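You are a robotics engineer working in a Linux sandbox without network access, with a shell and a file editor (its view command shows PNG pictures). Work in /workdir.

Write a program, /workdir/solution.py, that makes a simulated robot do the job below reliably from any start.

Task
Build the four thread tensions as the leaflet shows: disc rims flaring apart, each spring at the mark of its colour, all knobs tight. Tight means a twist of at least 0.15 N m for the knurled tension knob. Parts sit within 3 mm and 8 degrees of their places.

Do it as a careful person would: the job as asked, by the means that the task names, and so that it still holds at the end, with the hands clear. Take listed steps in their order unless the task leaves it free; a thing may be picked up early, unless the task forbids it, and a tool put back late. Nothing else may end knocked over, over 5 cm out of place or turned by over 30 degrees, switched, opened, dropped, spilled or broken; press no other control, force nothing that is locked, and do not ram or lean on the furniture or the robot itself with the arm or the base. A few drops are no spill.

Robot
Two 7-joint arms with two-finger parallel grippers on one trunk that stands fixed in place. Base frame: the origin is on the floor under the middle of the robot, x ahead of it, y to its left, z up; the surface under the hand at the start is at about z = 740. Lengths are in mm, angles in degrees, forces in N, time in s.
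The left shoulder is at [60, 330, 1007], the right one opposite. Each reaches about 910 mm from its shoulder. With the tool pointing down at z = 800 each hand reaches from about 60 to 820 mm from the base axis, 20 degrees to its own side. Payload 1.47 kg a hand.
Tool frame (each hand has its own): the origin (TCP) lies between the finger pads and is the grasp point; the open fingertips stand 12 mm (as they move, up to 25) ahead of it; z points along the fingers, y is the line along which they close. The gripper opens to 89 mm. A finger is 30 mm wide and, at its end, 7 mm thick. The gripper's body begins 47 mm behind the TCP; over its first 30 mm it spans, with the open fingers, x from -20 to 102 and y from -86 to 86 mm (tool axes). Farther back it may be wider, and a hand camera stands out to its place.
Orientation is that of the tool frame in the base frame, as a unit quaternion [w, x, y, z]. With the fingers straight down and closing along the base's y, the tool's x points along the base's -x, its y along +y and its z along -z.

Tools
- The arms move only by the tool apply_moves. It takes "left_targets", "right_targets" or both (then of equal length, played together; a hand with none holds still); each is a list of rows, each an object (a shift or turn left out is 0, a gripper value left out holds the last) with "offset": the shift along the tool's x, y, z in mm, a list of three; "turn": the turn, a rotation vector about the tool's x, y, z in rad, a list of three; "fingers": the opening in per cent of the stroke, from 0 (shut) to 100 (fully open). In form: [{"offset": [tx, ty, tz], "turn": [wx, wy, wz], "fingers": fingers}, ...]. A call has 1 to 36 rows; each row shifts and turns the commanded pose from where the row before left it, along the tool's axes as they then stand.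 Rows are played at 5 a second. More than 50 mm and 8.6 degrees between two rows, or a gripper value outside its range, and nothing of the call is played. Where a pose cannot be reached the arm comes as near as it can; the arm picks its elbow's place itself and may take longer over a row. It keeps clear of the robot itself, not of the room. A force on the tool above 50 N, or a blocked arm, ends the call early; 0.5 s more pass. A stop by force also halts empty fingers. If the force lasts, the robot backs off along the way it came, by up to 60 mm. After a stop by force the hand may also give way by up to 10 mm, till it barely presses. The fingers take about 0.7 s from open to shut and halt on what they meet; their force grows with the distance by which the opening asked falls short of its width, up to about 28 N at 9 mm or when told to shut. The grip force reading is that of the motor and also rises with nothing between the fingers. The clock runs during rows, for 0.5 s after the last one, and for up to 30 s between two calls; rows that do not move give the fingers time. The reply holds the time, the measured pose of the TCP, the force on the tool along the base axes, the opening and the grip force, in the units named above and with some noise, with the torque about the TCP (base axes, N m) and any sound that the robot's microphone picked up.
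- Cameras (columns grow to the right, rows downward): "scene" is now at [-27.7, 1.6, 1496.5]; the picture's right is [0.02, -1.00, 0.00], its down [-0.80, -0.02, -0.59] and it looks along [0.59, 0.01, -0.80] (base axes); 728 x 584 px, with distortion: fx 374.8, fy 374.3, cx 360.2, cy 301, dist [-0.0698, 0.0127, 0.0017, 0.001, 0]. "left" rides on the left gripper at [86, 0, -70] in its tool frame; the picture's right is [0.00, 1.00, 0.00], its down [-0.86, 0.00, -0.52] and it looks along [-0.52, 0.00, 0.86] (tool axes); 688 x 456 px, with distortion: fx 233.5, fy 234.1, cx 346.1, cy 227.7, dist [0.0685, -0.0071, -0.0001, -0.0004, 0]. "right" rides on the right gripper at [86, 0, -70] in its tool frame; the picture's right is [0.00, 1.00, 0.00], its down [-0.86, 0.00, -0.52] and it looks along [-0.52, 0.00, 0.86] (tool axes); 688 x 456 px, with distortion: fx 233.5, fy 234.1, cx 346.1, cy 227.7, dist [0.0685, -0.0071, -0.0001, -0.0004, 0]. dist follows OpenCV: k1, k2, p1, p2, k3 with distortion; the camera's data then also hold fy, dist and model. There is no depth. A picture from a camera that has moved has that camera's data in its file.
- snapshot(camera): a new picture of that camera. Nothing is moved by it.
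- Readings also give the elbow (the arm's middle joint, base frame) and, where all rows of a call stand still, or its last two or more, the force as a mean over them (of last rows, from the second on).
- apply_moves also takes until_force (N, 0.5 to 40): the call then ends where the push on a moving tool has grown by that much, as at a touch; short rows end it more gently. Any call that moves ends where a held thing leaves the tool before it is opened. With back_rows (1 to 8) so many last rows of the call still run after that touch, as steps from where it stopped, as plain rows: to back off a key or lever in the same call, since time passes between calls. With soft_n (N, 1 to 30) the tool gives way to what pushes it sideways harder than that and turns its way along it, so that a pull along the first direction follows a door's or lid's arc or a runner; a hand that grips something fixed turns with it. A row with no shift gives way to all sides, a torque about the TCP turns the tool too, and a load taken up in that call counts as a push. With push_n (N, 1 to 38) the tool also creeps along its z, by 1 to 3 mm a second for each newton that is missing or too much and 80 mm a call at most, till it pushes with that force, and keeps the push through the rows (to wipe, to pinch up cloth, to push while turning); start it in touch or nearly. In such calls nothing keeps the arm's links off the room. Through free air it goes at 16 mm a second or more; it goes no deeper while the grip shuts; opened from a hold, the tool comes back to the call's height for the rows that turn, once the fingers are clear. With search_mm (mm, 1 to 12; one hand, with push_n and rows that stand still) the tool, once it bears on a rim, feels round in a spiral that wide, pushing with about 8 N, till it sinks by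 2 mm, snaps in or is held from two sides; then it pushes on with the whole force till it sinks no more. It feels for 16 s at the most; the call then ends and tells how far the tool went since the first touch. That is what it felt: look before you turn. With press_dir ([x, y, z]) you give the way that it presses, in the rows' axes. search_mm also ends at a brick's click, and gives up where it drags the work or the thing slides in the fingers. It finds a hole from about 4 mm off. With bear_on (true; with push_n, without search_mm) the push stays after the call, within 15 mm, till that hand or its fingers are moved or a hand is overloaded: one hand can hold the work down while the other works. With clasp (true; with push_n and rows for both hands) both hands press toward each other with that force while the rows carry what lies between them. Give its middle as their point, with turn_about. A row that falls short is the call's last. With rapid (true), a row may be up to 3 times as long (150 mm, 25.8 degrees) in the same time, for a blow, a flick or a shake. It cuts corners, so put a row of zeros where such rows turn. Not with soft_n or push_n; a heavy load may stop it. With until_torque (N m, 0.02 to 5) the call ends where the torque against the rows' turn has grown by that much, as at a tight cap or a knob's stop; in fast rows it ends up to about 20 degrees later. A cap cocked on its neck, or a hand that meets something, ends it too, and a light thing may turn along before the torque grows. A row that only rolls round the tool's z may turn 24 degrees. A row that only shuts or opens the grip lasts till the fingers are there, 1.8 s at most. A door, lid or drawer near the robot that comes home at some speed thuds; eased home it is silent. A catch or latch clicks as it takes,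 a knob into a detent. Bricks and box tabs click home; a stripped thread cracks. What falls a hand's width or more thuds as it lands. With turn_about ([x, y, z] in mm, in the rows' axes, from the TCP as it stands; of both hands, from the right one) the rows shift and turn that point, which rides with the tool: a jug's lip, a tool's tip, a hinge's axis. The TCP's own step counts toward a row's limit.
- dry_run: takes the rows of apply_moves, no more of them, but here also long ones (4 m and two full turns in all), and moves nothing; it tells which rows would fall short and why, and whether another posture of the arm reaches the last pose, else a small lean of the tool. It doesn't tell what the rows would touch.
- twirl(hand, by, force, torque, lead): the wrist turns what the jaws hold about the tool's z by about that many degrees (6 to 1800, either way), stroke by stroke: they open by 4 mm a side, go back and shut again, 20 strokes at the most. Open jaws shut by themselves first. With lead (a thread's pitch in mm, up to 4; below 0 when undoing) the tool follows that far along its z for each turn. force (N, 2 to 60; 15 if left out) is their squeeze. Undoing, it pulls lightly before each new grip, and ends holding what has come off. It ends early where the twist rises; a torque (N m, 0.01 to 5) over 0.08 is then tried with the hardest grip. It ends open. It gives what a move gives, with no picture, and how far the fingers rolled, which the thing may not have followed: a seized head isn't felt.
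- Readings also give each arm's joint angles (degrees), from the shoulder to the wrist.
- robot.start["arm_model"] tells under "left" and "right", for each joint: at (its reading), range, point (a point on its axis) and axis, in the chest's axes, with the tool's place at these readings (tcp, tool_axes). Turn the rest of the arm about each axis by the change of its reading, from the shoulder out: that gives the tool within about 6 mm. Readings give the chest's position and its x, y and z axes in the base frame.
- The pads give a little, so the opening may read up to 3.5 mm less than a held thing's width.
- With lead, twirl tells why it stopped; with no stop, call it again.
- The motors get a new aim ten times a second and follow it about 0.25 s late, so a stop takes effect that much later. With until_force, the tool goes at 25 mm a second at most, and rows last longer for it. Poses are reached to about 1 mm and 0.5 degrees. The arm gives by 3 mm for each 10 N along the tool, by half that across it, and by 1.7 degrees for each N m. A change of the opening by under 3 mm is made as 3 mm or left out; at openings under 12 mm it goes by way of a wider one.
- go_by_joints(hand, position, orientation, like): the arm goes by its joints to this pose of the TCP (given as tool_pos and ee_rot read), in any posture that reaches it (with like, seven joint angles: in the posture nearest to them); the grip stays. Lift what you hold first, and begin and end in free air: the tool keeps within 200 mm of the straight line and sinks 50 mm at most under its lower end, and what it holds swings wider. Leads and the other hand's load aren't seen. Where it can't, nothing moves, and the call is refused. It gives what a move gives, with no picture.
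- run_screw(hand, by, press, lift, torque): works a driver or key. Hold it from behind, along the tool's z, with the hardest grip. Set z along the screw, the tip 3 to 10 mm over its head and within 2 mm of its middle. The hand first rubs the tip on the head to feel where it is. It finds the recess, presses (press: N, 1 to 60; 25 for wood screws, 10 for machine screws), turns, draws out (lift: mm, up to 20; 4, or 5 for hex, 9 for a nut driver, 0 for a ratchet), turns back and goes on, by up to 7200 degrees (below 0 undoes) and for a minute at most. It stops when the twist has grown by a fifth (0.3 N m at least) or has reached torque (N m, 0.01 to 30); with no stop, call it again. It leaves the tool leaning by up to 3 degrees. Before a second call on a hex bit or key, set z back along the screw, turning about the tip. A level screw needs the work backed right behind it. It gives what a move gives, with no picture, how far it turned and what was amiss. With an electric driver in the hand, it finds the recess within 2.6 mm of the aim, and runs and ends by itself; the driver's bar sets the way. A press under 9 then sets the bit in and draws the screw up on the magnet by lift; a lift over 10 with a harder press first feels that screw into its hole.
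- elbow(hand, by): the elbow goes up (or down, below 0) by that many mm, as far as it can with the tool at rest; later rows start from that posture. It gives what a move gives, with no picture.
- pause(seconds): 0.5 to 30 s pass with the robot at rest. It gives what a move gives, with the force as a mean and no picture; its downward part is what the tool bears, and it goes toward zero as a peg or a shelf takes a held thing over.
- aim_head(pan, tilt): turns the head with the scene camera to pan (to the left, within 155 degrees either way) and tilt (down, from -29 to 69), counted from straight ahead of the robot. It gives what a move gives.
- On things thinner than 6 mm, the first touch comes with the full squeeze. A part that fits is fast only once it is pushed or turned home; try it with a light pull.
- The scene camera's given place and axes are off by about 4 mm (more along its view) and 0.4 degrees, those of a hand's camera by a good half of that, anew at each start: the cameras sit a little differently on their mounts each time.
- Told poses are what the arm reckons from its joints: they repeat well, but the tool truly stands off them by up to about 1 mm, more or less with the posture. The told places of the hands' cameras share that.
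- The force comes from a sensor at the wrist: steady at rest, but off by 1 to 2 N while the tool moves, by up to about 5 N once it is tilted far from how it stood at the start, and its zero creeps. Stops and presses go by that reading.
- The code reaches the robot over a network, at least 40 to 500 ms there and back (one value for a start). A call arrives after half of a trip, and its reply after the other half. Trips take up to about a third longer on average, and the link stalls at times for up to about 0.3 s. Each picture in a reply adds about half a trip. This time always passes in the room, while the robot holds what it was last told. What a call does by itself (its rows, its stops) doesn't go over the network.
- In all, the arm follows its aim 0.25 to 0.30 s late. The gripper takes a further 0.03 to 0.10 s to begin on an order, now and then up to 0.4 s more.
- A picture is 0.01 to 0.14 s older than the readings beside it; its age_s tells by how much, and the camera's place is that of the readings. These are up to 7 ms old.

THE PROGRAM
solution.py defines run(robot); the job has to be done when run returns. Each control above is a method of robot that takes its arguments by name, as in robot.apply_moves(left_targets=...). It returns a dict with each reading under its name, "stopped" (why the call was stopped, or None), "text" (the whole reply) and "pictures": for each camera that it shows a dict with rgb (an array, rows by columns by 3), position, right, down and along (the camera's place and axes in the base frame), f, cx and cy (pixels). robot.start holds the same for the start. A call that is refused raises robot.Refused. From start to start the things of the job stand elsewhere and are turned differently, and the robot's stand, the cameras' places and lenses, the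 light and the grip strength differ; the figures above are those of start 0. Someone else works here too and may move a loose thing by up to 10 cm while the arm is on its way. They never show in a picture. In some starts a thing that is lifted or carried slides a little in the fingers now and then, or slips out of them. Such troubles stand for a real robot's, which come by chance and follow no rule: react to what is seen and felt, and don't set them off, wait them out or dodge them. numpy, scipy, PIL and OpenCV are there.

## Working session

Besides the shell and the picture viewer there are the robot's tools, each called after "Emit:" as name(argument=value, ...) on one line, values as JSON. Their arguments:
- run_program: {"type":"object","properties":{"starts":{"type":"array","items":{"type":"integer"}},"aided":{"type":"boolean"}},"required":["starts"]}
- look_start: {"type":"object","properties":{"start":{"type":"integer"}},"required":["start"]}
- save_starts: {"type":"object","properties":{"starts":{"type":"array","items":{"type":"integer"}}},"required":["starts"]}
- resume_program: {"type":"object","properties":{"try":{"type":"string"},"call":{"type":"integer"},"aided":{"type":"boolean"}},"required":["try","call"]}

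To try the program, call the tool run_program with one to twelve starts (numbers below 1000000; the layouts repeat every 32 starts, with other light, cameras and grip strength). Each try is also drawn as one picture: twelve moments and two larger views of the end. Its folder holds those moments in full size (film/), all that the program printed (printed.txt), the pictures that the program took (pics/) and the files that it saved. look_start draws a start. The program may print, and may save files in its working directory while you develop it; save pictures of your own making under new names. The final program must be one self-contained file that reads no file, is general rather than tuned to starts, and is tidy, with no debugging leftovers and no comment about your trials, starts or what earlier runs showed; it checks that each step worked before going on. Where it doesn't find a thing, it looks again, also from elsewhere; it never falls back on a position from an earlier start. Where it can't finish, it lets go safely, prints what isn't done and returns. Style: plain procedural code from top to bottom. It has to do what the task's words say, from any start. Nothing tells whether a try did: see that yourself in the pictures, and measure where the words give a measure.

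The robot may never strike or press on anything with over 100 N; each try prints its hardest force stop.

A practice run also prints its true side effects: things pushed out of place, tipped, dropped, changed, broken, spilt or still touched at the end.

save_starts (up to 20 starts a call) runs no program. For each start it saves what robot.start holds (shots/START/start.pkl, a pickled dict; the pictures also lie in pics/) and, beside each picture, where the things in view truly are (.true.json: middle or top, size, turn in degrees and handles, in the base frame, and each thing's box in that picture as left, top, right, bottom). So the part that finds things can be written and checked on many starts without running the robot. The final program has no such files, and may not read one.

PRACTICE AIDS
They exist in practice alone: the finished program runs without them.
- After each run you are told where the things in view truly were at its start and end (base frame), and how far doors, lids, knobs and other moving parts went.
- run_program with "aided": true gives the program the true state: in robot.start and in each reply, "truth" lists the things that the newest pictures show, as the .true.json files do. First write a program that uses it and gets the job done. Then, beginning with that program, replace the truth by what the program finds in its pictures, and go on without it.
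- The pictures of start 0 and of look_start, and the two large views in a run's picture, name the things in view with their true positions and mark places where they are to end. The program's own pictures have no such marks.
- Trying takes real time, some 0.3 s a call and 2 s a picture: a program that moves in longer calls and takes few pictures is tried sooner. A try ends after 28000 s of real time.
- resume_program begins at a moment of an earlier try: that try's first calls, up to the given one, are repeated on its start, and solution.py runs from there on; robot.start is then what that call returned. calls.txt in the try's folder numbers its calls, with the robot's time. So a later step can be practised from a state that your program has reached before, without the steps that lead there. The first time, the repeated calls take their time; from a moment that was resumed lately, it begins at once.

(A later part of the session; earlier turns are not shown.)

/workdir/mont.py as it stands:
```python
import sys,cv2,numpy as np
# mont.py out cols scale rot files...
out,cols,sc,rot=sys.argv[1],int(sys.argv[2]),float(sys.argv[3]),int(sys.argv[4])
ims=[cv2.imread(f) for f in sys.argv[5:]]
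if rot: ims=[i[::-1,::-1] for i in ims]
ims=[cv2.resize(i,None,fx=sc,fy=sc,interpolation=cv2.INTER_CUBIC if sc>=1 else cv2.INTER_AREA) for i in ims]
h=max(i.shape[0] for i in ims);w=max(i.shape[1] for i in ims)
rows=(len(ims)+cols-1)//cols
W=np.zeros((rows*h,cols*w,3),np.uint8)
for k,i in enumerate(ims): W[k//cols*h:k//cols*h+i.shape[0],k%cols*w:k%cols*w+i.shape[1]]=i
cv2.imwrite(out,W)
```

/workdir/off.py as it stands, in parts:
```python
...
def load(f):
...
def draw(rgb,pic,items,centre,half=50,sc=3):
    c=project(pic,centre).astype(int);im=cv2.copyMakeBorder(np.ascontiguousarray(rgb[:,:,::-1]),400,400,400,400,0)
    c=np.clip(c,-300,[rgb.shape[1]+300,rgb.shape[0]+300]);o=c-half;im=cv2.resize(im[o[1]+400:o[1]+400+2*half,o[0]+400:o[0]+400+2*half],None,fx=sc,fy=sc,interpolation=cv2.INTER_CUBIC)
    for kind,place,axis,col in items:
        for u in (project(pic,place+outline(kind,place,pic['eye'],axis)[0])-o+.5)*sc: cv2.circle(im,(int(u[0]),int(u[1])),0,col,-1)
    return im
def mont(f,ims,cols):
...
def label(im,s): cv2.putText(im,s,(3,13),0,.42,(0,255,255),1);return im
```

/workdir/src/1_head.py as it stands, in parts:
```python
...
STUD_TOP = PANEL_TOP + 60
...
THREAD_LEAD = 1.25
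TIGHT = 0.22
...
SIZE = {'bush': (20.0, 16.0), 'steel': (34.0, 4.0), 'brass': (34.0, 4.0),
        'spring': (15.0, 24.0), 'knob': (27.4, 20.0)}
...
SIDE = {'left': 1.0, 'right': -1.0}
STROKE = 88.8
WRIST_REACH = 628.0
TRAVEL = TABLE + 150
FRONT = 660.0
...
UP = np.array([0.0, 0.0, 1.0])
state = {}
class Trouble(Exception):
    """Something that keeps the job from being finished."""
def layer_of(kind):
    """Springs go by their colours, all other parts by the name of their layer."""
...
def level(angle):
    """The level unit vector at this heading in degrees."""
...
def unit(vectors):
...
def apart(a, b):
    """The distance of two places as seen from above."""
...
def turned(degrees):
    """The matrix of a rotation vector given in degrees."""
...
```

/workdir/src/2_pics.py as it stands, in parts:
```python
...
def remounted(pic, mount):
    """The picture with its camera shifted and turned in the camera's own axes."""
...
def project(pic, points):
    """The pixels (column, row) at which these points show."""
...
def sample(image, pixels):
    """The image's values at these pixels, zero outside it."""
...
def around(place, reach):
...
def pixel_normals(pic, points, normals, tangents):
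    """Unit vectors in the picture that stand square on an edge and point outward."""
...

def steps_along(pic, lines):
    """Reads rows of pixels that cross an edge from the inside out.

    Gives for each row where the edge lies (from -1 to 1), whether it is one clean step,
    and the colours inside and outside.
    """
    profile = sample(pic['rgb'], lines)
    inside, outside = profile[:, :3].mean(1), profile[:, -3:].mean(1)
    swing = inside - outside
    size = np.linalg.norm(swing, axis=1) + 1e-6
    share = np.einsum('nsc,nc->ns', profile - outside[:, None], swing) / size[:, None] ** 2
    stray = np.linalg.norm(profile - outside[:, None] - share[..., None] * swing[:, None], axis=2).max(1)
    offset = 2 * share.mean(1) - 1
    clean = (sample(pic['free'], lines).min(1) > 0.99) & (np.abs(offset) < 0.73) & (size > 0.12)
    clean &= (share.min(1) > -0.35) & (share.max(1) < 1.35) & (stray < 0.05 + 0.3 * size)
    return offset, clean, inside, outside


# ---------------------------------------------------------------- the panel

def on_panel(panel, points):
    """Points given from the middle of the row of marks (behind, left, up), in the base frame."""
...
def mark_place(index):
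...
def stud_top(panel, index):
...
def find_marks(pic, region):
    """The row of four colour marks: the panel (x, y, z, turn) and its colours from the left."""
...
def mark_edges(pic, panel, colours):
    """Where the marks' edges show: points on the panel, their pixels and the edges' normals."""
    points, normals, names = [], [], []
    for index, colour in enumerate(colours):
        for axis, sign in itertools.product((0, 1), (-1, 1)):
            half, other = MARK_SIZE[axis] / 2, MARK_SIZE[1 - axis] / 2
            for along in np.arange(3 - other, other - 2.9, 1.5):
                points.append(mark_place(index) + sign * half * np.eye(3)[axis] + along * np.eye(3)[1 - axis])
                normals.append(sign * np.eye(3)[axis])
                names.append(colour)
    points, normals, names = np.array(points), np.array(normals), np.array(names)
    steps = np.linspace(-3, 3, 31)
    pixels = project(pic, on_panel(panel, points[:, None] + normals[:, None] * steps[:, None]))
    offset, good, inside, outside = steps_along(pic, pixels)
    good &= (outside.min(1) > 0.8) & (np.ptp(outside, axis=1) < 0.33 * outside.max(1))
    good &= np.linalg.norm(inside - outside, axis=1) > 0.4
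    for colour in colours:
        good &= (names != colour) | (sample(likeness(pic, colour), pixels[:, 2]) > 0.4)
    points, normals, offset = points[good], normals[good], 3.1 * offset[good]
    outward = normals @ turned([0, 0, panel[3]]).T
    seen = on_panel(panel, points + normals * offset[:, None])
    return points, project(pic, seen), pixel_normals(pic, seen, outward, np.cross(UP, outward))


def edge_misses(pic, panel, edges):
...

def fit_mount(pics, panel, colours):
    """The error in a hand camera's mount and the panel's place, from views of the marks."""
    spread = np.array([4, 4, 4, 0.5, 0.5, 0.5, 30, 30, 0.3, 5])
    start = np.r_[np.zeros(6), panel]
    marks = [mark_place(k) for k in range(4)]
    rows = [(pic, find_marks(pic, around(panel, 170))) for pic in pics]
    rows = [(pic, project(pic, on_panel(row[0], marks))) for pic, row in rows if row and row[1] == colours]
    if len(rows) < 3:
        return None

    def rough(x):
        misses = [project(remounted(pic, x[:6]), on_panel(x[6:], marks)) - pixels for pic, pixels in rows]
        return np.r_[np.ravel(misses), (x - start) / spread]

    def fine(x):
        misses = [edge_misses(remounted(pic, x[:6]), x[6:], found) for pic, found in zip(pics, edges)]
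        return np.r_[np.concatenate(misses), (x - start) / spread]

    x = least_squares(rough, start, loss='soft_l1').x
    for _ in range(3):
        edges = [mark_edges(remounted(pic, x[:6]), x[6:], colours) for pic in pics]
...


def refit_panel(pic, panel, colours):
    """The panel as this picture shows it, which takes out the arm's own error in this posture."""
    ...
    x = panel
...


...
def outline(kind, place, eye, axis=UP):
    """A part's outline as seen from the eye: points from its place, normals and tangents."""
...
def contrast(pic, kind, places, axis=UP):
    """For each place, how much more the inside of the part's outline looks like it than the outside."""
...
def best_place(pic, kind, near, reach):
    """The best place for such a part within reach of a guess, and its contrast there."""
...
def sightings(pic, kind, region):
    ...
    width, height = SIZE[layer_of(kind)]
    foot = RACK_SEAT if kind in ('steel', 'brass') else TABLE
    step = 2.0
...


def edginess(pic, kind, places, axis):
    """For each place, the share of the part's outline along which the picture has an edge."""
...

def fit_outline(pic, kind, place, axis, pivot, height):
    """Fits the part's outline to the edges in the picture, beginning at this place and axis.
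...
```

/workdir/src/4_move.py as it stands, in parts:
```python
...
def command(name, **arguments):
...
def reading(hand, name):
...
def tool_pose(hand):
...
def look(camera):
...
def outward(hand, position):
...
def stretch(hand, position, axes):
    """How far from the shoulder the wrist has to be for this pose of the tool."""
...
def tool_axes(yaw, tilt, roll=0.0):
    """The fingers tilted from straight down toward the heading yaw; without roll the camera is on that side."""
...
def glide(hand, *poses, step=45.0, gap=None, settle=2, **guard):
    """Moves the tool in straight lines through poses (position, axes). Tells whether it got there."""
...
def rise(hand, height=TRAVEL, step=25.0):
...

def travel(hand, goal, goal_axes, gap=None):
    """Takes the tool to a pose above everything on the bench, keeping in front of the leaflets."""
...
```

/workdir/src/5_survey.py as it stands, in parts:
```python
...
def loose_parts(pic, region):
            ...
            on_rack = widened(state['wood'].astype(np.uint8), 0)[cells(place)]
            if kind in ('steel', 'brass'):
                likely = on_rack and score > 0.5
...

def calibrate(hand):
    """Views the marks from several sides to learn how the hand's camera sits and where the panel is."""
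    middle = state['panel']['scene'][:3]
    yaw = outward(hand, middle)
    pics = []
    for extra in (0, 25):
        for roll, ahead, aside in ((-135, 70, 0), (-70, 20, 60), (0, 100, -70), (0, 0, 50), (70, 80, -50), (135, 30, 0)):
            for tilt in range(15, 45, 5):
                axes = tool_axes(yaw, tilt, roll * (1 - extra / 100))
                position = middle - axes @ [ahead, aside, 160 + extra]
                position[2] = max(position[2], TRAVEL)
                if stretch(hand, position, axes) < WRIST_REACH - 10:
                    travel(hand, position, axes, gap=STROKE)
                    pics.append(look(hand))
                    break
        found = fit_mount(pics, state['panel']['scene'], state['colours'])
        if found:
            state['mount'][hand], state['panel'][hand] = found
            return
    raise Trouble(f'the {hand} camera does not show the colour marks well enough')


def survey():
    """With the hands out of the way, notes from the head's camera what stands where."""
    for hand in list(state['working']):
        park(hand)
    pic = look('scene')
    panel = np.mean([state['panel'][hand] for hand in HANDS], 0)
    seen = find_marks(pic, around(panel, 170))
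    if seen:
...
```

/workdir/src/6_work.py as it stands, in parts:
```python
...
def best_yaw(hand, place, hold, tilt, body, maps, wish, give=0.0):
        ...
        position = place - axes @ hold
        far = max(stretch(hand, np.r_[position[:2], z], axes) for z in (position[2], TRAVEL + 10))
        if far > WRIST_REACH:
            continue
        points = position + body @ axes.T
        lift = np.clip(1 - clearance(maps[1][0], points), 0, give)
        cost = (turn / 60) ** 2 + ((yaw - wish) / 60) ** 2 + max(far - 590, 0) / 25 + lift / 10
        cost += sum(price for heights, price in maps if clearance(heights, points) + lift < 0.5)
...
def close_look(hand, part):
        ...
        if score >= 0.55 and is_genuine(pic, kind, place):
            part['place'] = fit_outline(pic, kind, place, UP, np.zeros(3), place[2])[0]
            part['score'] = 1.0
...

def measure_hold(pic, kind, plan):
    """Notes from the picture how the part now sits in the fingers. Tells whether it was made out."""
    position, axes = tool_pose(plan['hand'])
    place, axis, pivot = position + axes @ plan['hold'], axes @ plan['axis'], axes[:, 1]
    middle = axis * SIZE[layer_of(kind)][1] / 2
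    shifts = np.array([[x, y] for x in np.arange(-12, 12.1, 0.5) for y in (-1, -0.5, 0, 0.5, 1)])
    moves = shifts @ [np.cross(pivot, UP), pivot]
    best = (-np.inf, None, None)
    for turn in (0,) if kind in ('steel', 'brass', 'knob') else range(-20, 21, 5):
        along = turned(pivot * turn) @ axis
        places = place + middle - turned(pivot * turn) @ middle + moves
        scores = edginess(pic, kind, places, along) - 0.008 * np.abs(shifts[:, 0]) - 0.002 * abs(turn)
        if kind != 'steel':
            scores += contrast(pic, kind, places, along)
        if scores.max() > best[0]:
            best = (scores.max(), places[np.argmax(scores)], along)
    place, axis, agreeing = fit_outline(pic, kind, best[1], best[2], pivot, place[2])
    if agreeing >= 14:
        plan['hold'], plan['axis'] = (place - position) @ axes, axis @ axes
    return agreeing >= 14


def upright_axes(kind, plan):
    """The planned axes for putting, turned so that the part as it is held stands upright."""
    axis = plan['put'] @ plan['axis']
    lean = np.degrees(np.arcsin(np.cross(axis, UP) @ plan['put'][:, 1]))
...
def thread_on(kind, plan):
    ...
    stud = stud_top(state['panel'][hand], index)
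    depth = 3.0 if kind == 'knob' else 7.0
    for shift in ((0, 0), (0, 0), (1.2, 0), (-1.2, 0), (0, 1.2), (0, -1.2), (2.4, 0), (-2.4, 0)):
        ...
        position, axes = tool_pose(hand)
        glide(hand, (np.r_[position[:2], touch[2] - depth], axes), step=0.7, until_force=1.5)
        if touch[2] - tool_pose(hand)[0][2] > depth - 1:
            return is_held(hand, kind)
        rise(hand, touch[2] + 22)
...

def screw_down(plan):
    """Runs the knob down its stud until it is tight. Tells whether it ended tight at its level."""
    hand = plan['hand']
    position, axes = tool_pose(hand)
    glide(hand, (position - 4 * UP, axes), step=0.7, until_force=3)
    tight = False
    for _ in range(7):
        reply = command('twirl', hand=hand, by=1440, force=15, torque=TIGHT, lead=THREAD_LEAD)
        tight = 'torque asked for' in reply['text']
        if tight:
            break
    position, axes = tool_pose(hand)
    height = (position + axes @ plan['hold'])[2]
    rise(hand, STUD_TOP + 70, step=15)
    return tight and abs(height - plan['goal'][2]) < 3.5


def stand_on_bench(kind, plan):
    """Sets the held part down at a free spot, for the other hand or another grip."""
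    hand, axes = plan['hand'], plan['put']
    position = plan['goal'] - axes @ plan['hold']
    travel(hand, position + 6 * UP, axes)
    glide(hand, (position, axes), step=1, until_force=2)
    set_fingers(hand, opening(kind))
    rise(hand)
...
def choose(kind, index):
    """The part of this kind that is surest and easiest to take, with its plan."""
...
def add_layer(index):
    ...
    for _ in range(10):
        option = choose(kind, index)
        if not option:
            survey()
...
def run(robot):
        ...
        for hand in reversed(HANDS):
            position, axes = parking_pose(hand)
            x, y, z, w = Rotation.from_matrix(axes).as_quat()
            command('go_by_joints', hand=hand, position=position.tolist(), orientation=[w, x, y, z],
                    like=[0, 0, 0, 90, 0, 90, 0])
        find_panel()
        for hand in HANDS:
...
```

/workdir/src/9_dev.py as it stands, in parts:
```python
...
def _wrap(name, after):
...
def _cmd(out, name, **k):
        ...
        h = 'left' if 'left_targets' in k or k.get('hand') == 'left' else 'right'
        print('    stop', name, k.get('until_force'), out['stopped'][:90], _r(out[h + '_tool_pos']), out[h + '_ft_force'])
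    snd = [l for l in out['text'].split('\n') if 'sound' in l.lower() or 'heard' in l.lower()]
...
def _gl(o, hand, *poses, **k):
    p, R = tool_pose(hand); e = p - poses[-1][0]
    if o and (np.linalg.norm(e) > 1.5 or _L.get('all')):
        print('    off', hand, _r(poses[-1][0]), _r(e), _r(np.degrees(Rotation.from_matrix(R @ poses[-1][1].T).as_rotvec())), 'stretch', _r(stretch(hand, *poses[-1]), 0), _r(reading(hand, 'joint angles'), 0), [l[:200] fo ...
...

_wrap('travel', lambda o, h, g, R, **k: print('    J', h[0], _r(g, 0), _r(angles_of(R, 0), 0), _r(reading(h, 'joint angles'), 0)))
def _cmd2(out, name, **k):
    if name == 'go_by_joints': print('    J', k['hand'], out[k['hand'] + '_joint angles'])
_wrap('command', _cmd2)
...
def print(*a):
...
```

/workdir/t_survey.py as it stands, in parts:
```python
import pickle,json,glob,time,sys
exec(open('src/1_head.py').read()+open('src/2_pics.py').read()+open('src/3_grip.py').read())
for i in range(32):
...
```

Emit:
run_program(starts=[0], aided=true)

```text
start 0: the program ran to its end; ended at 505 s after 170 calls; force stops 0; side effects: none; picture: runs/011_start0/film.png
truly, at the start (base frame, mm): spacer bush middle [697.0, 283.0, 748.0], turned 50.0 degrees; steel tension disc middle [667.0, 137.0, 778.0], turned -94.0 degrees; brass tension disc middle [730.0, 132.0, 778.0], turned -94.0 degrees; tension spring middle [648.0, 280.0, 752.0], turned -108.0 degrees; spacer bush middle [512.0, 262.0, 748.0], turned -172.0 degrees; steel tension disc middle [662.0, 73.0, 778.0], turned -94.0 degrees; brass tension disc middle [726.0, 69.0, 778.0], turned -94.0 degrees; tension spring middle [656.0, 221.0, 752.0], turned 151.0 degrees; spacer bush middle [473.0, 332.0, 748.0], turned -17.0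 degrees; steel tension disc middle [657.0, 9.0, 778.0], turned -94.0 degrees; brass tension disc middle [721.0, 5.0, 778.0], turned -94.0 degrees; tension spring middle [629.0, 358.0, 752.0], turned 121.0 degrees; spacer bush middle [454.0, 138.0, 748.0], turned -104.0 degrees; steel tension disc middle [653.0, -54.0, 778.0], turned -94.0 degrees; brass tension disc middle [716.0, -59.0, 778.0], turned -94.0 degrees; tension spring middle [560.0, 230.0, 752.0], turned 90.0 degrees
truly, at the end (base frame, mm): spacer bush middle [697.0, 283.0, 748.0], turned 50.0 degrees; steel tension disc middle [667.0, 137.0, 778.0], turned -94.0 degrees; brass tension disc middle [540.0, 138.0, 780.0], turned -40.0 degrees; tension spring middle [540.0, 138.0, 794.0], turned -109.0 degrees; spacer bush middle [512.0, 262.0, 748.0], turned -172.0 degrees; brass tension disc middle [726.0, 69.0, 778.0], turned -94.0 degrees; tension spring middle [656.0, 221.0, 752.0], turned 151.0 degrees; steel tension disc middle [657.0, 9.0, 778.0], turned -94.0 degrees; brass tension disc middle [721.0, 5.0, 778.0], turned -94.0 degrees; tension spring middle [629.0, 358.0, 752.0], turned 121.0 degrees; spacer bush middle [454.0, 138.0, 748.0], turned -104.0 degrees; steel tension disc middle [653.0, -54.0, 778.0], turned -94.0 degrees; brass tension disc middle [716.0, -59.0, 778.0], turned -94.0 degrees; tension spring middle [560.0, 230.0, 752.0], turned 90.0 degrees; knurled tension knob middle [435.0, -177.0, 750.0], turned 37.0 degrees; knurled tension knob middle [540.0, 138.0, 816.0], turned -175.0 degrees
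Not finished: the knob is not seated.
```

```bash
cd /workdir; cut -c1-330 runs/011_start0/log.txt
```

```text
    J right [-18.0, -19.9, -5.4, 133.0, -1.7, 66.8, -22.5]
    J left [-19.2, -19.8, -4.1, 133.1, -1.4, 66.6, -22.6]
    off left [543.0, 85.5, 925.4] [-1.5, -1.1, -0.4] [0.1, 0.3, 0.1] stretch 427.0 [19.0, 7.0, 8.0, 121.0, 1.0, 38.0, -141.0] []
    J l [543.0, 86.0, 925.0] [-8.0, -13.0, -167.0] [19.0, 7.0, 8.0, 121.0, 1.0, 38.0, -141.0]
    J l [538.0, 77.0, 925.0] [-8.0, -13.0, -102.0] [23.0, 7.0, 5.0, 121.0, 1.0, 37.0, -76.0]
    J l [357.0, 61.0, 890.0] [-8.0, -13.0, -32.0] [26.0, -16.0, 18.0, 152.0, 3.0, 29.0, 9.0]
    J l [503.0, 111.0, 913.0] [-8.0, -13.0, -32.0] [19.0, -0.0, 7.0, 132.0, 4.0, 34.0, -9.0]
    J l [443.0, -19.0, 918.0] [-8.0, -13.0, 38.0] [28.0, 4.0, 15.0, 126.0, -7.0, 36.0, 86.0]
    J l [482.0, 40.0, 918.0] [-8.0, -13.0, 103.0] [25.0, 2.0, 10.0, 128.0, -1.0, 35.0, 138.0]
[33] cal left [0.94, 1.42, 3.08, 0.04, -0.02, 0.17] [510.28, 42.93, 758.01, -0.13]
    off left [400.0, 480.0, 990.0] [0.2, -0.5, 1.6] [0.5, -0.5, 0.0] stretch 375.0 [18.0, -26.0, -36.0, 133.0, -16.0, 69.0, -9.0] []
    J l [400.0, 480.0, 990.0] [0.0, -0.0, 0.0] [18.0, -26.0, -36.0, 133.0, -16.0, 69.0, -9.0]
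    off right [484.5, 89.1, 925.4] [2.6, -0.6, -3.1] [-0.3, -0.1, -0.3] stretch 479.0 [10.0, 21.0, 39.0, 107.0, -22.0, 43.0, 155.0] []
    J r [484.0, 89.0, 925.0] [10.0, -12.0, -95.0] [9.0, 20.0, 39.0, 107.0, -20.0, 43.0, 153.0]
    J r [491.0, 81.0, 925.0] [10.0, -12.0, -30.0] [-2.0, 25.0, 52.0, 107.0, -30.0, 45.0, 94.0]
    J r [450.0, -95.0, 890.0] [10.0, -12.0, 40.0] [-73.0, 20.0, 103.0, 140.0, -32.0, 34.0, 13.0]
    J r [447.0, 59.0, 913.0] [10.0, -12.0, 40.0] [-16.0, 21.0, 66.0, 119.0, -32.0, 41.0, 28.0]
    J r [553.0, -38.0, 918.0] [10.0, -12.0, 110.0] [-35.0, 37.0, 75.0, 111.0, -46.0, 50.0, -50.0]
    J r [509.0, 17.0, 918.0] [10.0, -12.0, 175.0] [-31.0, 45.0, 83.0, 112.0, -57.0, 57.0, -101.0]
[61] cal right [1.04, -2.06, 4.13, -0.28, 0.46, -0.09] [511.1, 44.53, 758.02, -0.14]
    off right [400.0, -480.0, 990.0] [-0.7, 0.4, 2.6] [-0.2, 0.3, 0.1] stretch 375.0 [-134.0, 41.0, 124.0, 130.0, -33.0, 78.0, 6.0] []
    J r [400.0, -480.0, 990.0] [0.0, -0.0, 0.0] [-134.0, 41.0, 124.0, 130.0, -33.0, 78.0, 6.0]
[68] survey [3.2, 0.5, -0.4] knob(350,-201)0.87 knob(435,-182)0.79 knob(574,-212)0.77 knob(610,-136)0.72 steel(664,72)0.89 steel(655,-57)0.88 steel(660,8)0.88 steel(669,136)0.87 steel(739,34)0.56 steel(735,-32)0.54 steel(743,100)0.53 brass(732,132)0.84 brass(718,-62)0.79 brass(728,68)0.73 brass(722,2)0.72 yellow(649,280)0.93 yel
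[68] == choose bush 0 ([472.0, 333.0, 740.0], 'left', 'tilt', 24, 'cost', 1.4, 'yaws', [0.0, -37.0], 'lift', 0.0, 0)
    J l [467.0, 333.0, 826.0] [0.0, -24.0, 0.0] [21.0, -5.0, -26.0, 160.0, -18.0, 0.0, 14.0]
  close p015_close_look_bush True [489.1, 415.5, 740.0] ('err', [1.1, -2.5], 'tilt', 0)
    J l [484.0, 417.0, 826.0] [-8.0, -23.0, -19.0] [75.0, -13.0, -91.0, 153.0, 7.0, 8.0, -44.0]
  close p016_close_look_bush True [488.9, 415.9, 739.9] ('err', [0.9, -2.1], 'tilt', 0)
  take True (19.6, [-7.3, -0.0, 30.8], [40.0, -19.0, -57.0, 151.0, -5.0, 21.0, -33.0])
    J l [476.0, 184.0, 871.0] [-14.0, -19.0, -37.0] [58.0, -10.0, -41.0, 152.0, 8.0, 12.0, -28.0]
  hold p017_thread_on_bush True [-7.5, 0.5, 30.6] lean 2.3 gap 19.6 ('err', [-0.4, -1.7, 0.1], 'tilt', 0)
  refit [-0.3, 0.25, 1.11, -0.06]
  thread True [540.0, 136.1, 812.0] [-0.3, -0.1, 0.5]
  seated p018_is_seated_bush True ([540.0, 138.0, 766.0], 0)
[120] == choose steel 0 ([664.5, 72.0, 776.0], 'left', 'tilt', 24, 'cost', 2.4, 'yaws', [-23.0, -37.0], 'lift', 0.0, 0)
    J l [659.0, 74.0, 846.0] [-9.0, -22.0, -23.0] [58.0, 37.0, -39.0, 104.0, 46.0, 27.0, -31.0]
  close p019_close_look_steel True [661.8, 71.1, 776.0] ('err', [-0.2, -1.9], 'tilt', 0)
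  take True (33.6, [-0.9, 0.0, 15.9], [62.0, 33.0, -44.0, 104.0, 40.0, 32.0, -26.0])
    J l [476.0, 184.0, 855.0] [-14.0, -19.0, -37.0] [79.0, -10.0, -63.0, 153.0, 1.0, 9.0, -23.0]
  hold p020_thread_on_steel True [-0.9, 0.6, 15.9] lean 1.0 gap 33.6 ('err', [-0.3, -2.0, -0.1], 'tilt', 1)
  refit [-0.3, 0.21, 1.1, 0.0]
  thread True [540.4, 136.0, 812.5] [-0.4, 0.0, 0.5]
  seated p021_is_seated_steel True ([540.0, 138.0, 776.0], 0)
[164] == choose brass 0 ([732.5, 132.0, 776.0], 'left', 'tilt', 34, 'cost', 6.5, 'yaws', [-61.0, -7.0], 'lift', 15.6, 0)
    J l [729.0, 139.0, 844.0] [-30.0, -16.0, -61.0] [150.0, -54.0, -128.0, 91.0, -21.0, 30.0, -44.0]
  close p022_close_look_brass True [730.5, 128.9, 776.0] ('err', [0.5, -3.1], 'tilt', 0)
  take True (33.2, [-1.9, -0.1, 16.5], [149.0, -50.0, -125.0, 91.0, -19.0, 34.0, -43.0])
    J l [458.0, 146.0, 855.0] [-4.0, -34.0, -7.0] [131.0, 15.0, -91.0, 157.0, 42.0, -6.0, -6.0]
  hold p023_thread_on_brass True [-3.8, 0.8, 15.2] lean 0.7 gap 33.2 ('err', [-1.3, -1.9, -2.1], 'tilt', 1)
  refit [-0.64, 0.36, 0.2, -0.06]
    stop apply_moves 1.5 stopped in row 11 (left hand): the force on the tool changed by as much as was asked; the  [534.9, 137.6, 829.5] [-0.5, 0.2, 0.6]
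    J l [460.0, 147.0, 855.0] [-4.0, -34.0, -7.0] [130.0, 15.0, -92.0, 157.0, 36.0, -6.0, -2.0]
  hold p024_thread_on_brass True [-3.9, 0.7, 15.2] lean 4.1 gap 33.2 ('err', [-1.6, -2.3, -2.1], 'tilt', 0)
  refit [-0.56, 0.29, 0.53, -0.04]
    stop apply_moves 1.5 stopped in row 12 (left hand): the force on the tool changed by as much as was asked; the  [536.2, 136.9, 830.4] [-0.4, 0.3, 1.1]
    J l [461.0, 146.0, 856.0] [-4.0, -30.0, -7.0] [133.0, 16.0, -98.0, 155.0, 28.0, 1.0, 4.0]
  hold p025_thread_on_brass True [-4.0, 1.2, 15.2] lean 3.3 gap 33.2 ('err', [-1.6, -2.5, -2.0], 'tilt', 1)
  refit [-0.65, 0.08, 0.48, 0.01]
    stop apply_moves 1.5 stopped in row 11 (left hand): the force on the tool changed by as much as was asked; the  [538.3, 138.0, 831.2] [-0.2, 0.1, 1.1]
    J l [462.0, 147.0, 856.0] [-3.0, -27.0, -7.0] [135.0, 15.0, -103.0, 154.0, 20.0, 6.0, 9.0]
  hold p026_thread_on_brass False [-4.0, 1.2, 15.2] lean 0.2 gap 33.2 ('err', [-1.5, -2.9, -1.4], 'tilt', 3)
  refit [-0.65, 0.35, 0.66, -0.03]
  thread True [538.4, 136.0, 812.1] [-0.1, 0.1, 0.6]
  seated p027_is_seated_brass True ([540.0, 138.0, 780.0], 0)
[258] == choose yellow 0 ([649.0, 280.5, 740.0], 'left', 'tilt', 24, 'cost', 0.1, 'yaws', [-5.0, -7.0], 'lift', 0.0, 0)
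    J l [644.0, 281.0, 827.0] [-2.0, -24.0, -5.0] [41.0, 27.0, -35.0, 120.0, 44.0, 17.0, -32.0]
  close p028_close_look_yellow True [647.6, 278.2, 740.0] ('err', [-0.4, -1.8], 'tilt', 0)
  take True (14.8, [-8.9, -0.2, 31.3], [49.0, 20.0, -45.0, 120.0, 31.0, 24.0, -21.0])
    off left [461.4, 145.2, 890.0] [-0.1, 1.6, 0.7] [-0.3, -0.3, -0.2] stretch 289.0 [75.0, -15.0, -51.0, 148.0, -47.0, 24.0, 56.0] []
    J l [461.0, 145.0, 872.0] [-3.0, -24.0, -7.0] [75.0, -10.0, -52.0, 149.0, -47.0, 19.0, 56.0]
  hold p029_thread_on_yellow True [-8.8, 1.0, 31.4] lean 0.9 gap 14.8 ('err', [-0.1, -2.4, 0.8], 'tilt', 1)
  refit [-0.78, -0.54, 1.08, -0.05]
  thread True [540.1, 135.3, 811.6] [0.0, 0.2, 0.7]
  seated p030_is_seated_yellow True ([540.0, 138.0, 794.0], 0)
[301] == choose knob 0 ([350.0, -201.0, 740.0], 'left', 'tilt', 0, 'cost', 0.1, 'yaws', [-61.0, -7.0], 'lift', 0.0, 0)
    J l [350.0, -201.0, 826.0] [0.0, -0.0, -61.0] [82.0, 37.0, -26.0, 92.0, 19.0, 54.0, -11.0]
  close p031_close_look_knob True [350.9, -199.2, 740.0] None
  take True (27.6, [0.1, -0.4, 30.5], [82.0, 32.0, -27.0, 89.0, 16.0, 62.0, -10.0])
    off left [465.9, 144.5, 890.0] [-0.8, 0.4, 1.5] [0.0, 0.0, 0.1] stretch 392.0 [73.0, 1.0, -49.0, 129.0, 1.0, 50.0, 17.0] []
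    J l [466.0, 145.0, 871.0] [0.0, -0.0, -7.0] [73.0, 5.0, -48.0, 130.0, 5.0, 47.0, 14.0]
  hold p032_thread_on_knob True [-1.6, 0.0, 30.5] lean 3.8 gap 27.6 None
  refit [-0.05, 0.25, 0.99, -0.02]
    stop apply_moves 1.5 stopped in row 11 (left hand): the force on the tool changed by as much as was asked; the  [542.1, 135.8, 847.4] [0.1, 0.2, 0.1]
  thread True [540.3, 136.1, 816.9] [0.1, 0.2, 0.1]
    stop apply_moves 3 stopped in row 4 (left hand): the force on the tool changed by as much as was asked; the c [542.2, 135.9, 847.3] [0.0, 0.2, 0.4]
    twirl 1070.0 7 [540.7, 136.5, 846.0] [0.1, -0.3, 0.1] []
    twirl 910.0 6 [540.1, 136.7, 844.4] [0.2, -0.3, 0.0] []
    stop twirl None the twist at the wrist rose to the torque asked for [539.3, 136.2, 843.6] [0.4, -0.3, 0.1]
    twirl 339.0 4 [539.3, 136.2, 843.6] [0.4, -0.3, 0.1] ['stopped: the twist at the wrist rose to the torque asked for']
  screwed False
Not finished: the knob is not seated.
    J l [400.0, 480.0, 990.0] [0.0, -0.0, 0.0] [-45.0, -21.0, 19.0, 133.0, 7.0, 67.0, -30.0]
```

```bash
cd /workdir; cat > t2.py <<'EOF'
exec(open('off.py').read())
ims=[]
for f in sys.argv[1:]:
    d=load(f);pic=d['pic'];loc=d['loc']
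    if 'close_look' in f:
        part=loc['part'];kind=part['kind'];pl,sc=best_place(pic,kind,part['place'],9);pl,ax,n=fit_outline(pic,kind,pl,UP,np.zeros(3),pl[2]);txt=f'{sc:.2f} {n}'
    elif 'seated' in f:
        kind=loc['kind'];plan=loc['plan'];pl=np.r_[stud_top(state['panel'][plan['hand']],plan['index'])[:2],plan['goal'][2]];ax=UP;txt=''
    else:
        kind=loc['kind'];plan=loc['plan'];p,R=tool_pose(plan['hand']);ok=measure_hold(pic,kind,plan);pl=p+R@plan['hold'];ax=R@plan['axis'];txt=f"{ok} {plan['hold'].round(1)}"
    ims.append(label(draw(d['rgb'],pic,[(kind,pl,ax,(0,0,255))],pl),f.split('/')[-1][:4]+' '+txt))
mont('v/m1.png',ims,5)
EOF
python3 t2.py runs/011_start0/p0{16,17,18,19,20,21,22,23,24,25,26,27,28,29,30,31,32}_*.png; python3 mont.py v/m2.png 2 1 0 runs/011_start0/p023*png runs/011_start0/p032*png
```

```text
(no output)
```

View /workdir/v/m1.png

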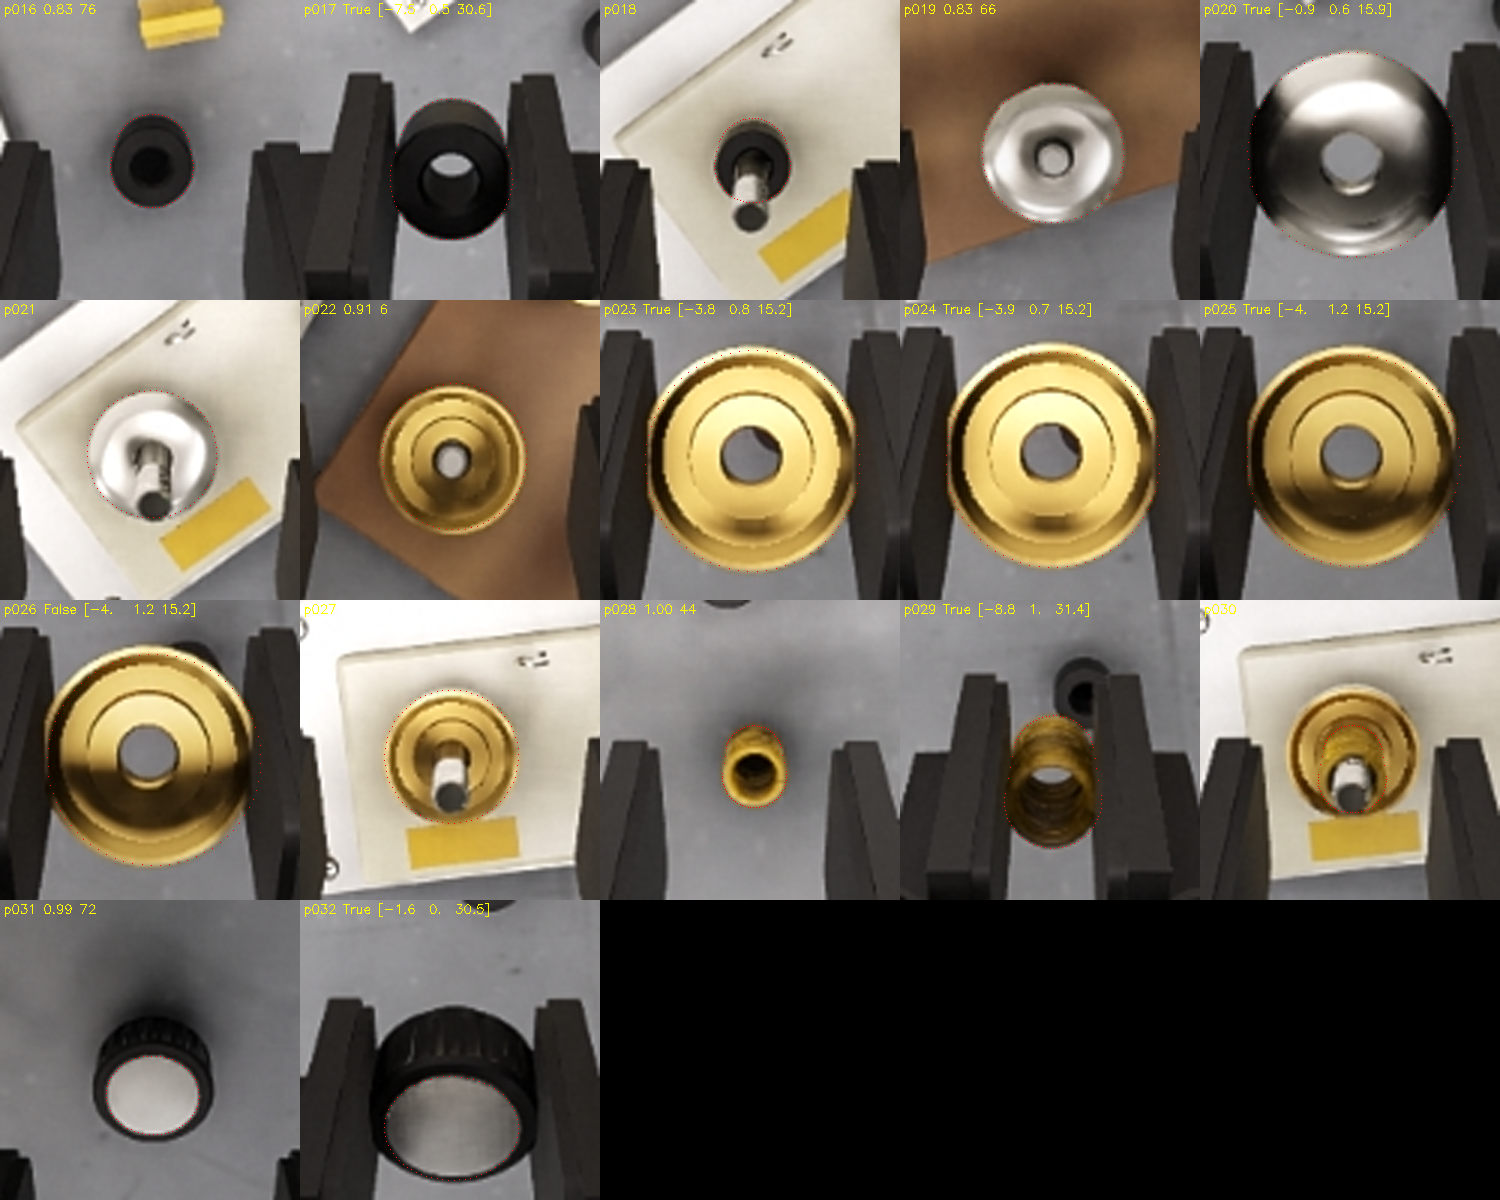

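```bash
cd /workdir; python3 - <<'EOF'
s=open('src/2_pics.py').read()
a=s.index("def steps_along");b=s.index("# ---------------------------------------------------------------- the panel")
s=s[:a]+'''def edges_along(pic, lines):
    """Reads rows of pixels that run from inside a thing out over a plain background.

    Gives for each row where the outermost edge lies (from -1 to 1), whether it is a clear one,
    and the colours inside and outside.
    """
    profile = sample(pic['rgb'], lines)
    inside, outside = profile[:, :3].mean(1), profile[:, -3:].mean(1)
    change = np.linalg.norm(profile - outside[:, None], axis=2)
    half, steps = change.max(1) / 2, lines.shape[1] - 1
    last = np.minimum(steps - np.argmax(change[:, ::-1] >= half[:, None], axis=1), steps - 1)
    before, after = np.take_along_axis(change, np.stack([last, last + 1], 1), 1).T
    offset = 2 * (last + (before - half) / np.maximum(before - after, 1e-6)) / steps - 1
    clear = (sample(pic['free'], lines).min(1) > 0.99) & (np.abs(offset) < 0.7) & (half > 0.07)
    return offset, clear & (change[:, -1] < 0.3 * half), inside, outside


'''+s[b:]
s=s.replace("steps_along(pic, pixels)","edges_along(pic, pixels)").replace("3.1 * offset[good]","3 * offset[good]")
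s=s.replace("""    good &= np.linalg.norm(inside - outside, axis=1) > 0.4
""","""    good &= np.linalg.norm(inside - outside, axis=1) > 0.4
""")
a=s.index("def fit_mount");b=s.index("def refit_panel")
s=s[:a]+'''def fit_mount(pairs, panel, colours):
    """The error in a hand camera's mount and the panel's place, from near and far views of the marks.

    The arm's own error depends on its posture, so each pair of views may see the panel a little shifted.
    """
    views = [(pic, number) for number, pair in enumerate(pairs) for pic in pair]
    start = np.r_[np.zeros(6), panel, np.zeros(3 * len(pairs))]
    spread = np.r_[2, 2, 3, 0.2, 0.2, 0.2, 30, 30, 0.7, 5, np.full(3 * len(pairs), 0.5)]
    marks = [mark_place(k) for k in range(4)]
    rows = [(pic, find_marks(pic, around(panel, 170))) for pic, _ in views]
    rows = [(pic, project(pic, on_panel(row[0], marks))) for pic, row in rows if row and row[1] == colours]
    if len(rows) < 3:
        return None

    def scenes(x):
        return [(remounted(pic, x[:6]), x[6:10] + np.append(x[10:].reshape(-1, 3)[k], 0)) for pic, k in views]

    def rough(x):
        misses = [project(remounted(pic, x[:6]), on_panel(x[6:10], marks)) - pixels for pic, pixels in rows]
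        return np.r_[np.ravel(misses), (x - start) / spread]

    def fine(x):
        misses = [edge_misses(*scene, found) for scene, found in zip(scenes(x), edges)]
        return np.r_[np.concatenate(misses), (x - start) / spread / 2]

    x = least_squares(rough, start, loss='soft_l1').x
    for _ in range(3):
        edges = [mark_edges(*scene, colours) for scene in scenes(x)]
        x = least_squares(fine, x, loss='soft_l1', f_scale=0.7).x
    misses = fine(x)[:-len(x)]
    return (x[:6], x[6:10]) if len(misses) > 300 and np.median(np.abs(misses)) < 0.5 else None


'''+s[b:]
a=s.index("def edginess")
s=s[:a]+'''def held_outline(kind, place, eye, axis):
    """The outline of a part in the air, where a disc also shows the background through its bore."""
    points, normals, tangents = outline(kind, place, eye, axis)
    if kind not in DISCS:
        return points, normals, tangents
    radial = normals[::2]
    heights = np.where(radial @ (eye - place) > 0, BORE[kind][1], BORE[kind][0])
    return (np.r_[points, BORE_RADIUS * radial + heights[:, None] * axis],
            np.r_[normals, -radial], np.r_[tangents, tangents[::2]])


def edginess(pic, kind, places, axis=UP, shape=outline):
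    """For each place, the share of the part's outline along which the picture has an edge."""
    middle = places.reshape(-1, 3).mean(0)
    points, normals, tangents = shape(kind, middle, pic['eye'], axis)
    across = pixel_normals(pic, middle + points, normals, tangents)
    pixels = project(pic, places[..., None, :] + points)
    step = np.linalg.norm(sample(pic['rgb'], pixels + across) - sample(pic['rgb'], pixels - across), axis=-1)
    free = sample(pic['free'], pixels) > 0.99
    return np.sum(np.tanh(step / 0.4) * free, -1) / np.maximum(free.sum(-1), 20)


def fit_outline(pic, kind, place, axis, height, doubt=0.1, pivot=np.zeros(3), shape=outline):
    """Fits the part's outline to the edges in the picture, beginning at this place and axis.

    Its place is taken to be at the given height, give or take doubt, and it may turn about the pivot.
    Gives the place, the axis and the number of edge points that agree.
    """
    def posed(x):
        return place + x[:3], turned(pivot * x[3]) @ axis

    def misses(x):
        at = posed(x)[0]
        drawn = project(pic, at + points @ turned(pivot * (x[3] - turn)).T)
        return np.r_[(np.sum((drawn - seen) * across, -1) + x[4]) / 0.7,
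                     x[:2] / 5, (at[2] - height) / doubt, x[3] / 5, x[4] / 0.15]

    x = np.zeros(5)
    for reach in (3.5, 3.0, 2.5, 2.5):
        (at, along), turn = posed(x), x[3]
        points, normals, tangents = shape(kind, at, pic['eye'], along)
        pixels, across = project(pic, at + points), pixel_normals(pic, at + points, normals, tangents)
        lines = pixels[:, None] + across[:, None] * np.linspace(-reach, reach, 21)[:, None]
        offset, good, _, _ = edges_along(pic, lines)
        points, across, seen = points[good], across[good], (pixels + reach * offset[:, None] * across)[good]
        x = least_squares(misses, x, loss='cauchy').x
    return (*posed(x), int(np.sum(np.abs(misses(x)[:-5]) < 1)))

'''
s=s.replace("kind in ('steel', 'brass') ","kind in DISCS ")
open('src/2_pics.py','w').write(s)

s=open('src/1_head.py').read()
s=s.replace("BENCH = ","DISCS = ('steel', 'brass')\nBORE = {'steel': (0.5, 4.0), 'brass': (0.0, 3.5)}\nBORE_RADIUS = 5.1\nBENCH = ")
open('src/1_head.py','w').write(s)

s=open('src/4_move.py').read()
a=s.index("def travel")
s=s[:a]+'''def unwind(hand, position, axes):
    """Takes the arm by its joints to this pose, with its elbow up and its wrist straight."""
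    x, y, z, w = Rotation.from_matrix(axes).as_quat()
    like = [-SIDE[hand] * outward(hand, position), 0, 0, 120, 0, 60, 0]
    command('go_by_joints', hand=hand, position=position.tolist(), orientation=[w, x, y, z], like=like)


def is_wound(hand):
    return np.abs(reading(hand, 'joint angles'))[[0, 2, 4]].max() > 110


def cross_over(hand, goal, goal_axes, gap):
    """Crosses the bench at travelling height, keeping in front of the leaflets. Tells whether it arrived."""
    rise(hand)
    position, axes = tool_pose(hand)
    poses = []
    if apart(position, goal) > 40 or np.trace(axes.T @ goal_axes) < 2.9:
        poses = [(np.r_[FRONT, place[1:]], facing) for place, facing in ((position, axes), (goal, goal_axes))
                 if place[0] > FRONT + 15]
    if not glide(hand, *poses, (goal, goal_axes), gap=gap):
        raise Trouble(f'the {hand} arm was stopped on its way')
    if apart(tool_pose(hand)[0], goal) > 3:
        glide(hand, (goal + 4 * UP, goal_axes), (goal, goal_axes))
    position, axes = tool_pose(hand)
    return np.linalg.norm(position - goal) < 6 and np.trace(axes.T @ goal_axes) > 2.998


def travel(hand, goal, goal_axes, gap=None):
    """Takes the tool up, over and down to a pose, with the other hand out of the way."""
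    for other in state['working'] - {hand}:
        park(other)
    state['working'] = {hand}
    above = np.r_[goal[:2], max(goal[2], TRAVEL)]
    if not cross_over(hand, above, goal_axes, gap):
        position, axes = tool_pose(hand)
        clear = np.array([430.0, 100.0 * SIDE[hand], 1000.0])
        glide(hand, (np.r_[min(position[0], FRONT), position[1], 950], axes), (clear, axes))
        unwind(hand, clear, tool_axes(outward(hand, clear), 0))
        if not cross_over(hand, above, goal_axes, gap):
            raise Trouble(f'the {hand} arm cannot reach its aim')
    return goal[2] >= TRAVEL or glide(hand, (goal, goal_axes), step=20, until_force=8)


def parking_pose(hand):
    return np.array([400.0, 480.0 * SIDE[hand], 990.0]), tool_axes(0, 0)


def park(hand):
    if not cross_over(hand, *parking_pose(hand), None) or is_wound(hand):
        rise(hand, 960)
        unwind(hand, *parking_pose(hand))
    state['working'] -= {hand}

'''
open('src/4_move.py','w').write(s)

s=open('src/5_survey.py').read()
a=s.index("def calibrate");b=s.index("def survey")
s=s[:a]+'''def calibrate(hand):
    """Views the marks from several sides to learn how the hand's camera sits and where the panel is."""
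    middle = state['panel']['scene'][:3]
    pairs = []
    for rolls in ((-125, -40, 40, 125), (85, 0, -85)):
        for roll in rolls:
            for tilt in range(10, 50, 5):
                axes = tool_axes(outward(hand, middle), tilt, roll)
                near = middle - axes @ [55, 0, 135]
                near[2] = max(near[2], TRAVEL)
                far = near - axes @ [0, 0, 140]
                if max(stretch(hand, near, axes), stretch(hand, far, axes)) < WRIST_REACH - 10:
                    pairs.append([])
                    for position in (near, far) if len(pairs) % 2 else (far, near):
                        travel(hand, position, axes, gap=STROKE)
                        pairs[-1].append(look(hand))
                    break
        found = fit_mount(pairs, state['panel']['scene'], state['colours'])
        if found:
            state['mount'][hand], state['panel'][hand] = found
            return
    raise Trouble(f'the {hand} camera does not show the colour marks well enough')


'''+s[b:]
s=s.replace("in ('steel', 'brass')","in DISCS")
open('src/5_survey.py','w').write(s)

s=open('src/6_work.py').read()
s=s.replace("in ('steel', 'brass') else","in DISCS else").replace("in ('steel', 'brass'):","in DISCS:")
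s=s.replace("""        far = max(stretch(hand, np.r_[position[:2], z], axes) for z in (position[2], TRAVEL + 10))
        if far > WRIST_REACH:
""","""        near, far = sorted(stretch(hand, np.r_[position[:2], z], axes) for z in (position[2], TRAVEL + 10))
        if near < 200 or far > WRIST_REACH:
""")
s=s.replace("max(far - 590, 0) / 25 + lift / 10","(max(far - 590, 0) + max(310 - near, 0)) / 25 + lift / 10")
s=s.replace("fit_outline(pic, kind, place, UP, np.zeros(3), place[2])[0]","fit_outline(pic, kind, place, UP, place[2])[0]")
a=s.index("def measure_hold");b=s.index("def upright_axes")
s=s[:a]+'''def measure_hold(pic, kind, plan):
    """Notes from the picture how the part now sits in the fingers. Tells whether it was made out."""
    position, axes = tool_pose(plan['hand'])
    place, axis, pivot = position + axes @ plan['hold'], axes @ plan['axis'], axes[:, 1]
    middle, sight = axis * SIZE[layer_of(kind)][1] / 2, unit(pic['eye'] - place)
    depths = (-8, -4, 0, 4) if kind in DISCS else (0,)
    shifts = np.array(list(itertools.product(np.arange(-12, 12.1, 0.5), (-1, -0.5, 0, 0.5, 1), depths)))
    moves = shifts @ [np.cross(pivot, UP), pivot, sight]
    best = (-np.inf, None, None)
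    for turn in (0,) if kind == 'knob' else range(-20, 21, 5):
        along = turned(pivot * turn) @ axis
        places = place + middle - turned(pivot * turn) @ middle + moves
        scores = edginess(pic, kind, places, along, held_outline) - 0.008 * np.abs(shifts).sum(1) - 0.002 * abs(turn)
        if kind not in DISCS:
            scores += contrast(pic, kind, places, along)
        if scores.max() > best[0]:
            best = (scores.max(), places[np.argmax(scores)], along)
    doubt = 2.0 if kind in DISCS else 0.5
    place, axis, agreeing = fit_outline(pic, kind, *best[1:], place[2], doubt, pivot * (kind != 'knob'), held_outline)
    if agreeing >= 14:
        plan['hold'], plan['axis'] = (place - position) @ axes, axis @ axes
    return agreeing >= 14


'''+s[b:]
s=s.replace("""        glide(hand, (np.r_[position[:2], touch[2] - depth], axes), step=0.7, until_force=1.5)
        if touch[2] - tool_pose(hand)[0][2] > depth - 1:
""","""        glide(hand, (np.r_[position[:2], touch[2] - 7], axes), step=0.7, until_force=1.5)
        if kind == 'knob':
            command('apply_moves', **{f'{hand}_targets': [{'offset': [0, 0, 0]}] * 3}, push_n=6, search_mm=3)
        if touch[2] - tool_pose(hand)[0][2] > depth:
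""").replace("depth = 3.0 if kind == 'knob' else 7.0","depth = 2.0 if kind == 'knob' else 6.0")
a=s.index("def screw_down");b=s.index("def stand_on_bench")
s=s[:a]+'''def screw_down(plan):
    """Runs the knob down its stud until it is tight. Tells whether it ended tight at its level."""
    hand, seat = plan['hand'], plan['goal']
    position, axes = tool_pose(hand)
    middle = np.r_[(position + axes @ plan['hold'])[:2], seat[2] + 29]
    stops = 0
    for _ in range(9):
        reply = command('twirl', hand=hand, by=1440, force=15, torque=TIGHT, lead=THREAD_LEAD)
        stops = stops + 1 if 'torque asked for' in (reply['stopped'] or '') else 0
        if stops == 2:
            break
        glide(hand, (middle + 4 * UP, plan['put']), (middle, plan['put']))
    glide(hand, (middle + 45 * UP, tool_pose(hand)[1]), (middle + 55 * UP, plan['put']), step=15)
    pic = look(hand)
    panel = refit_panel(pic, state['panel'][hand], state['colours'])
    stud = stud_top(state['panel'][hand] if panel is None else panel, plan['index'])
    places = stud + np.arange(-20, 5, 0.25)[:, None] * UP
    scores = contrast(pic, 'knob', places) + edginess(pic, 'knob', places)
    height = places[np.argmax(scores), 2] - stud[2] + STUD_TOP
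    print('  knob height', height, scores.max())
    return stops == 2 and scores.max() > 0.8 and abs(height - seat[2]) < 2.5


'''+s[b:]
s=s.replace("""            position, axes = parking_pose(hand)
            x, y, z, w = Rotation.from_matrix(axes).as_quat()
            command('go_by_joints', hand=hand, position=position.tolist(), orientation=[w, x, y, z],
                    like=[0, 0, 0, 90, 0, 90, 0])
""","""            unwind(hand, *parking_pose(hand))
""")
s=s.replace("""        option = choose(kind, index)
""","""        for hand in list(state['working']):
            if is_wound(hand):
                park(hand)
        option = choose(kind, index)
""")
open('src/6_work.py','w').write(s)
s=open('src/9_dev.py').read()
s=s.replace("_wrap('travel', lambda","if 0: _wrap('travel', lambda").replace("np.linalg.norm(e) > 1.5 or","np.linalg.norm(e) > 4.5 or")
s=s.replace("    if name == 'go_by_joints'","    if k.get('search_mm'): print('    search', [l[:300] for l in out['text'].split('\\n') if not l.startswith(('left_', 'right_', 'chest', 'head', 't:')) and 'joints allow' not in l])\n    if name == 'go_by_joints'")
s=s.replace("out['stopped'][:90]","out['stopped'][:40]")
open('src/9_dev.py','w').write(s)
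EOF
sed -i 's/fit_outline(pic,kind,pl,UP,np.zeros(3),pl\[2\])/fit_outline(pic,kind,pl,UP,pl[2])/' t2.py
sed -i 's/place+outline(kind/place+held_outline(kind/' off.py
./mk.sh;  python3 t2.py runs/011_start0/p0{17,19,20,22,23,24,26,28,29,32}_*.png
```

```text
(no output)
```

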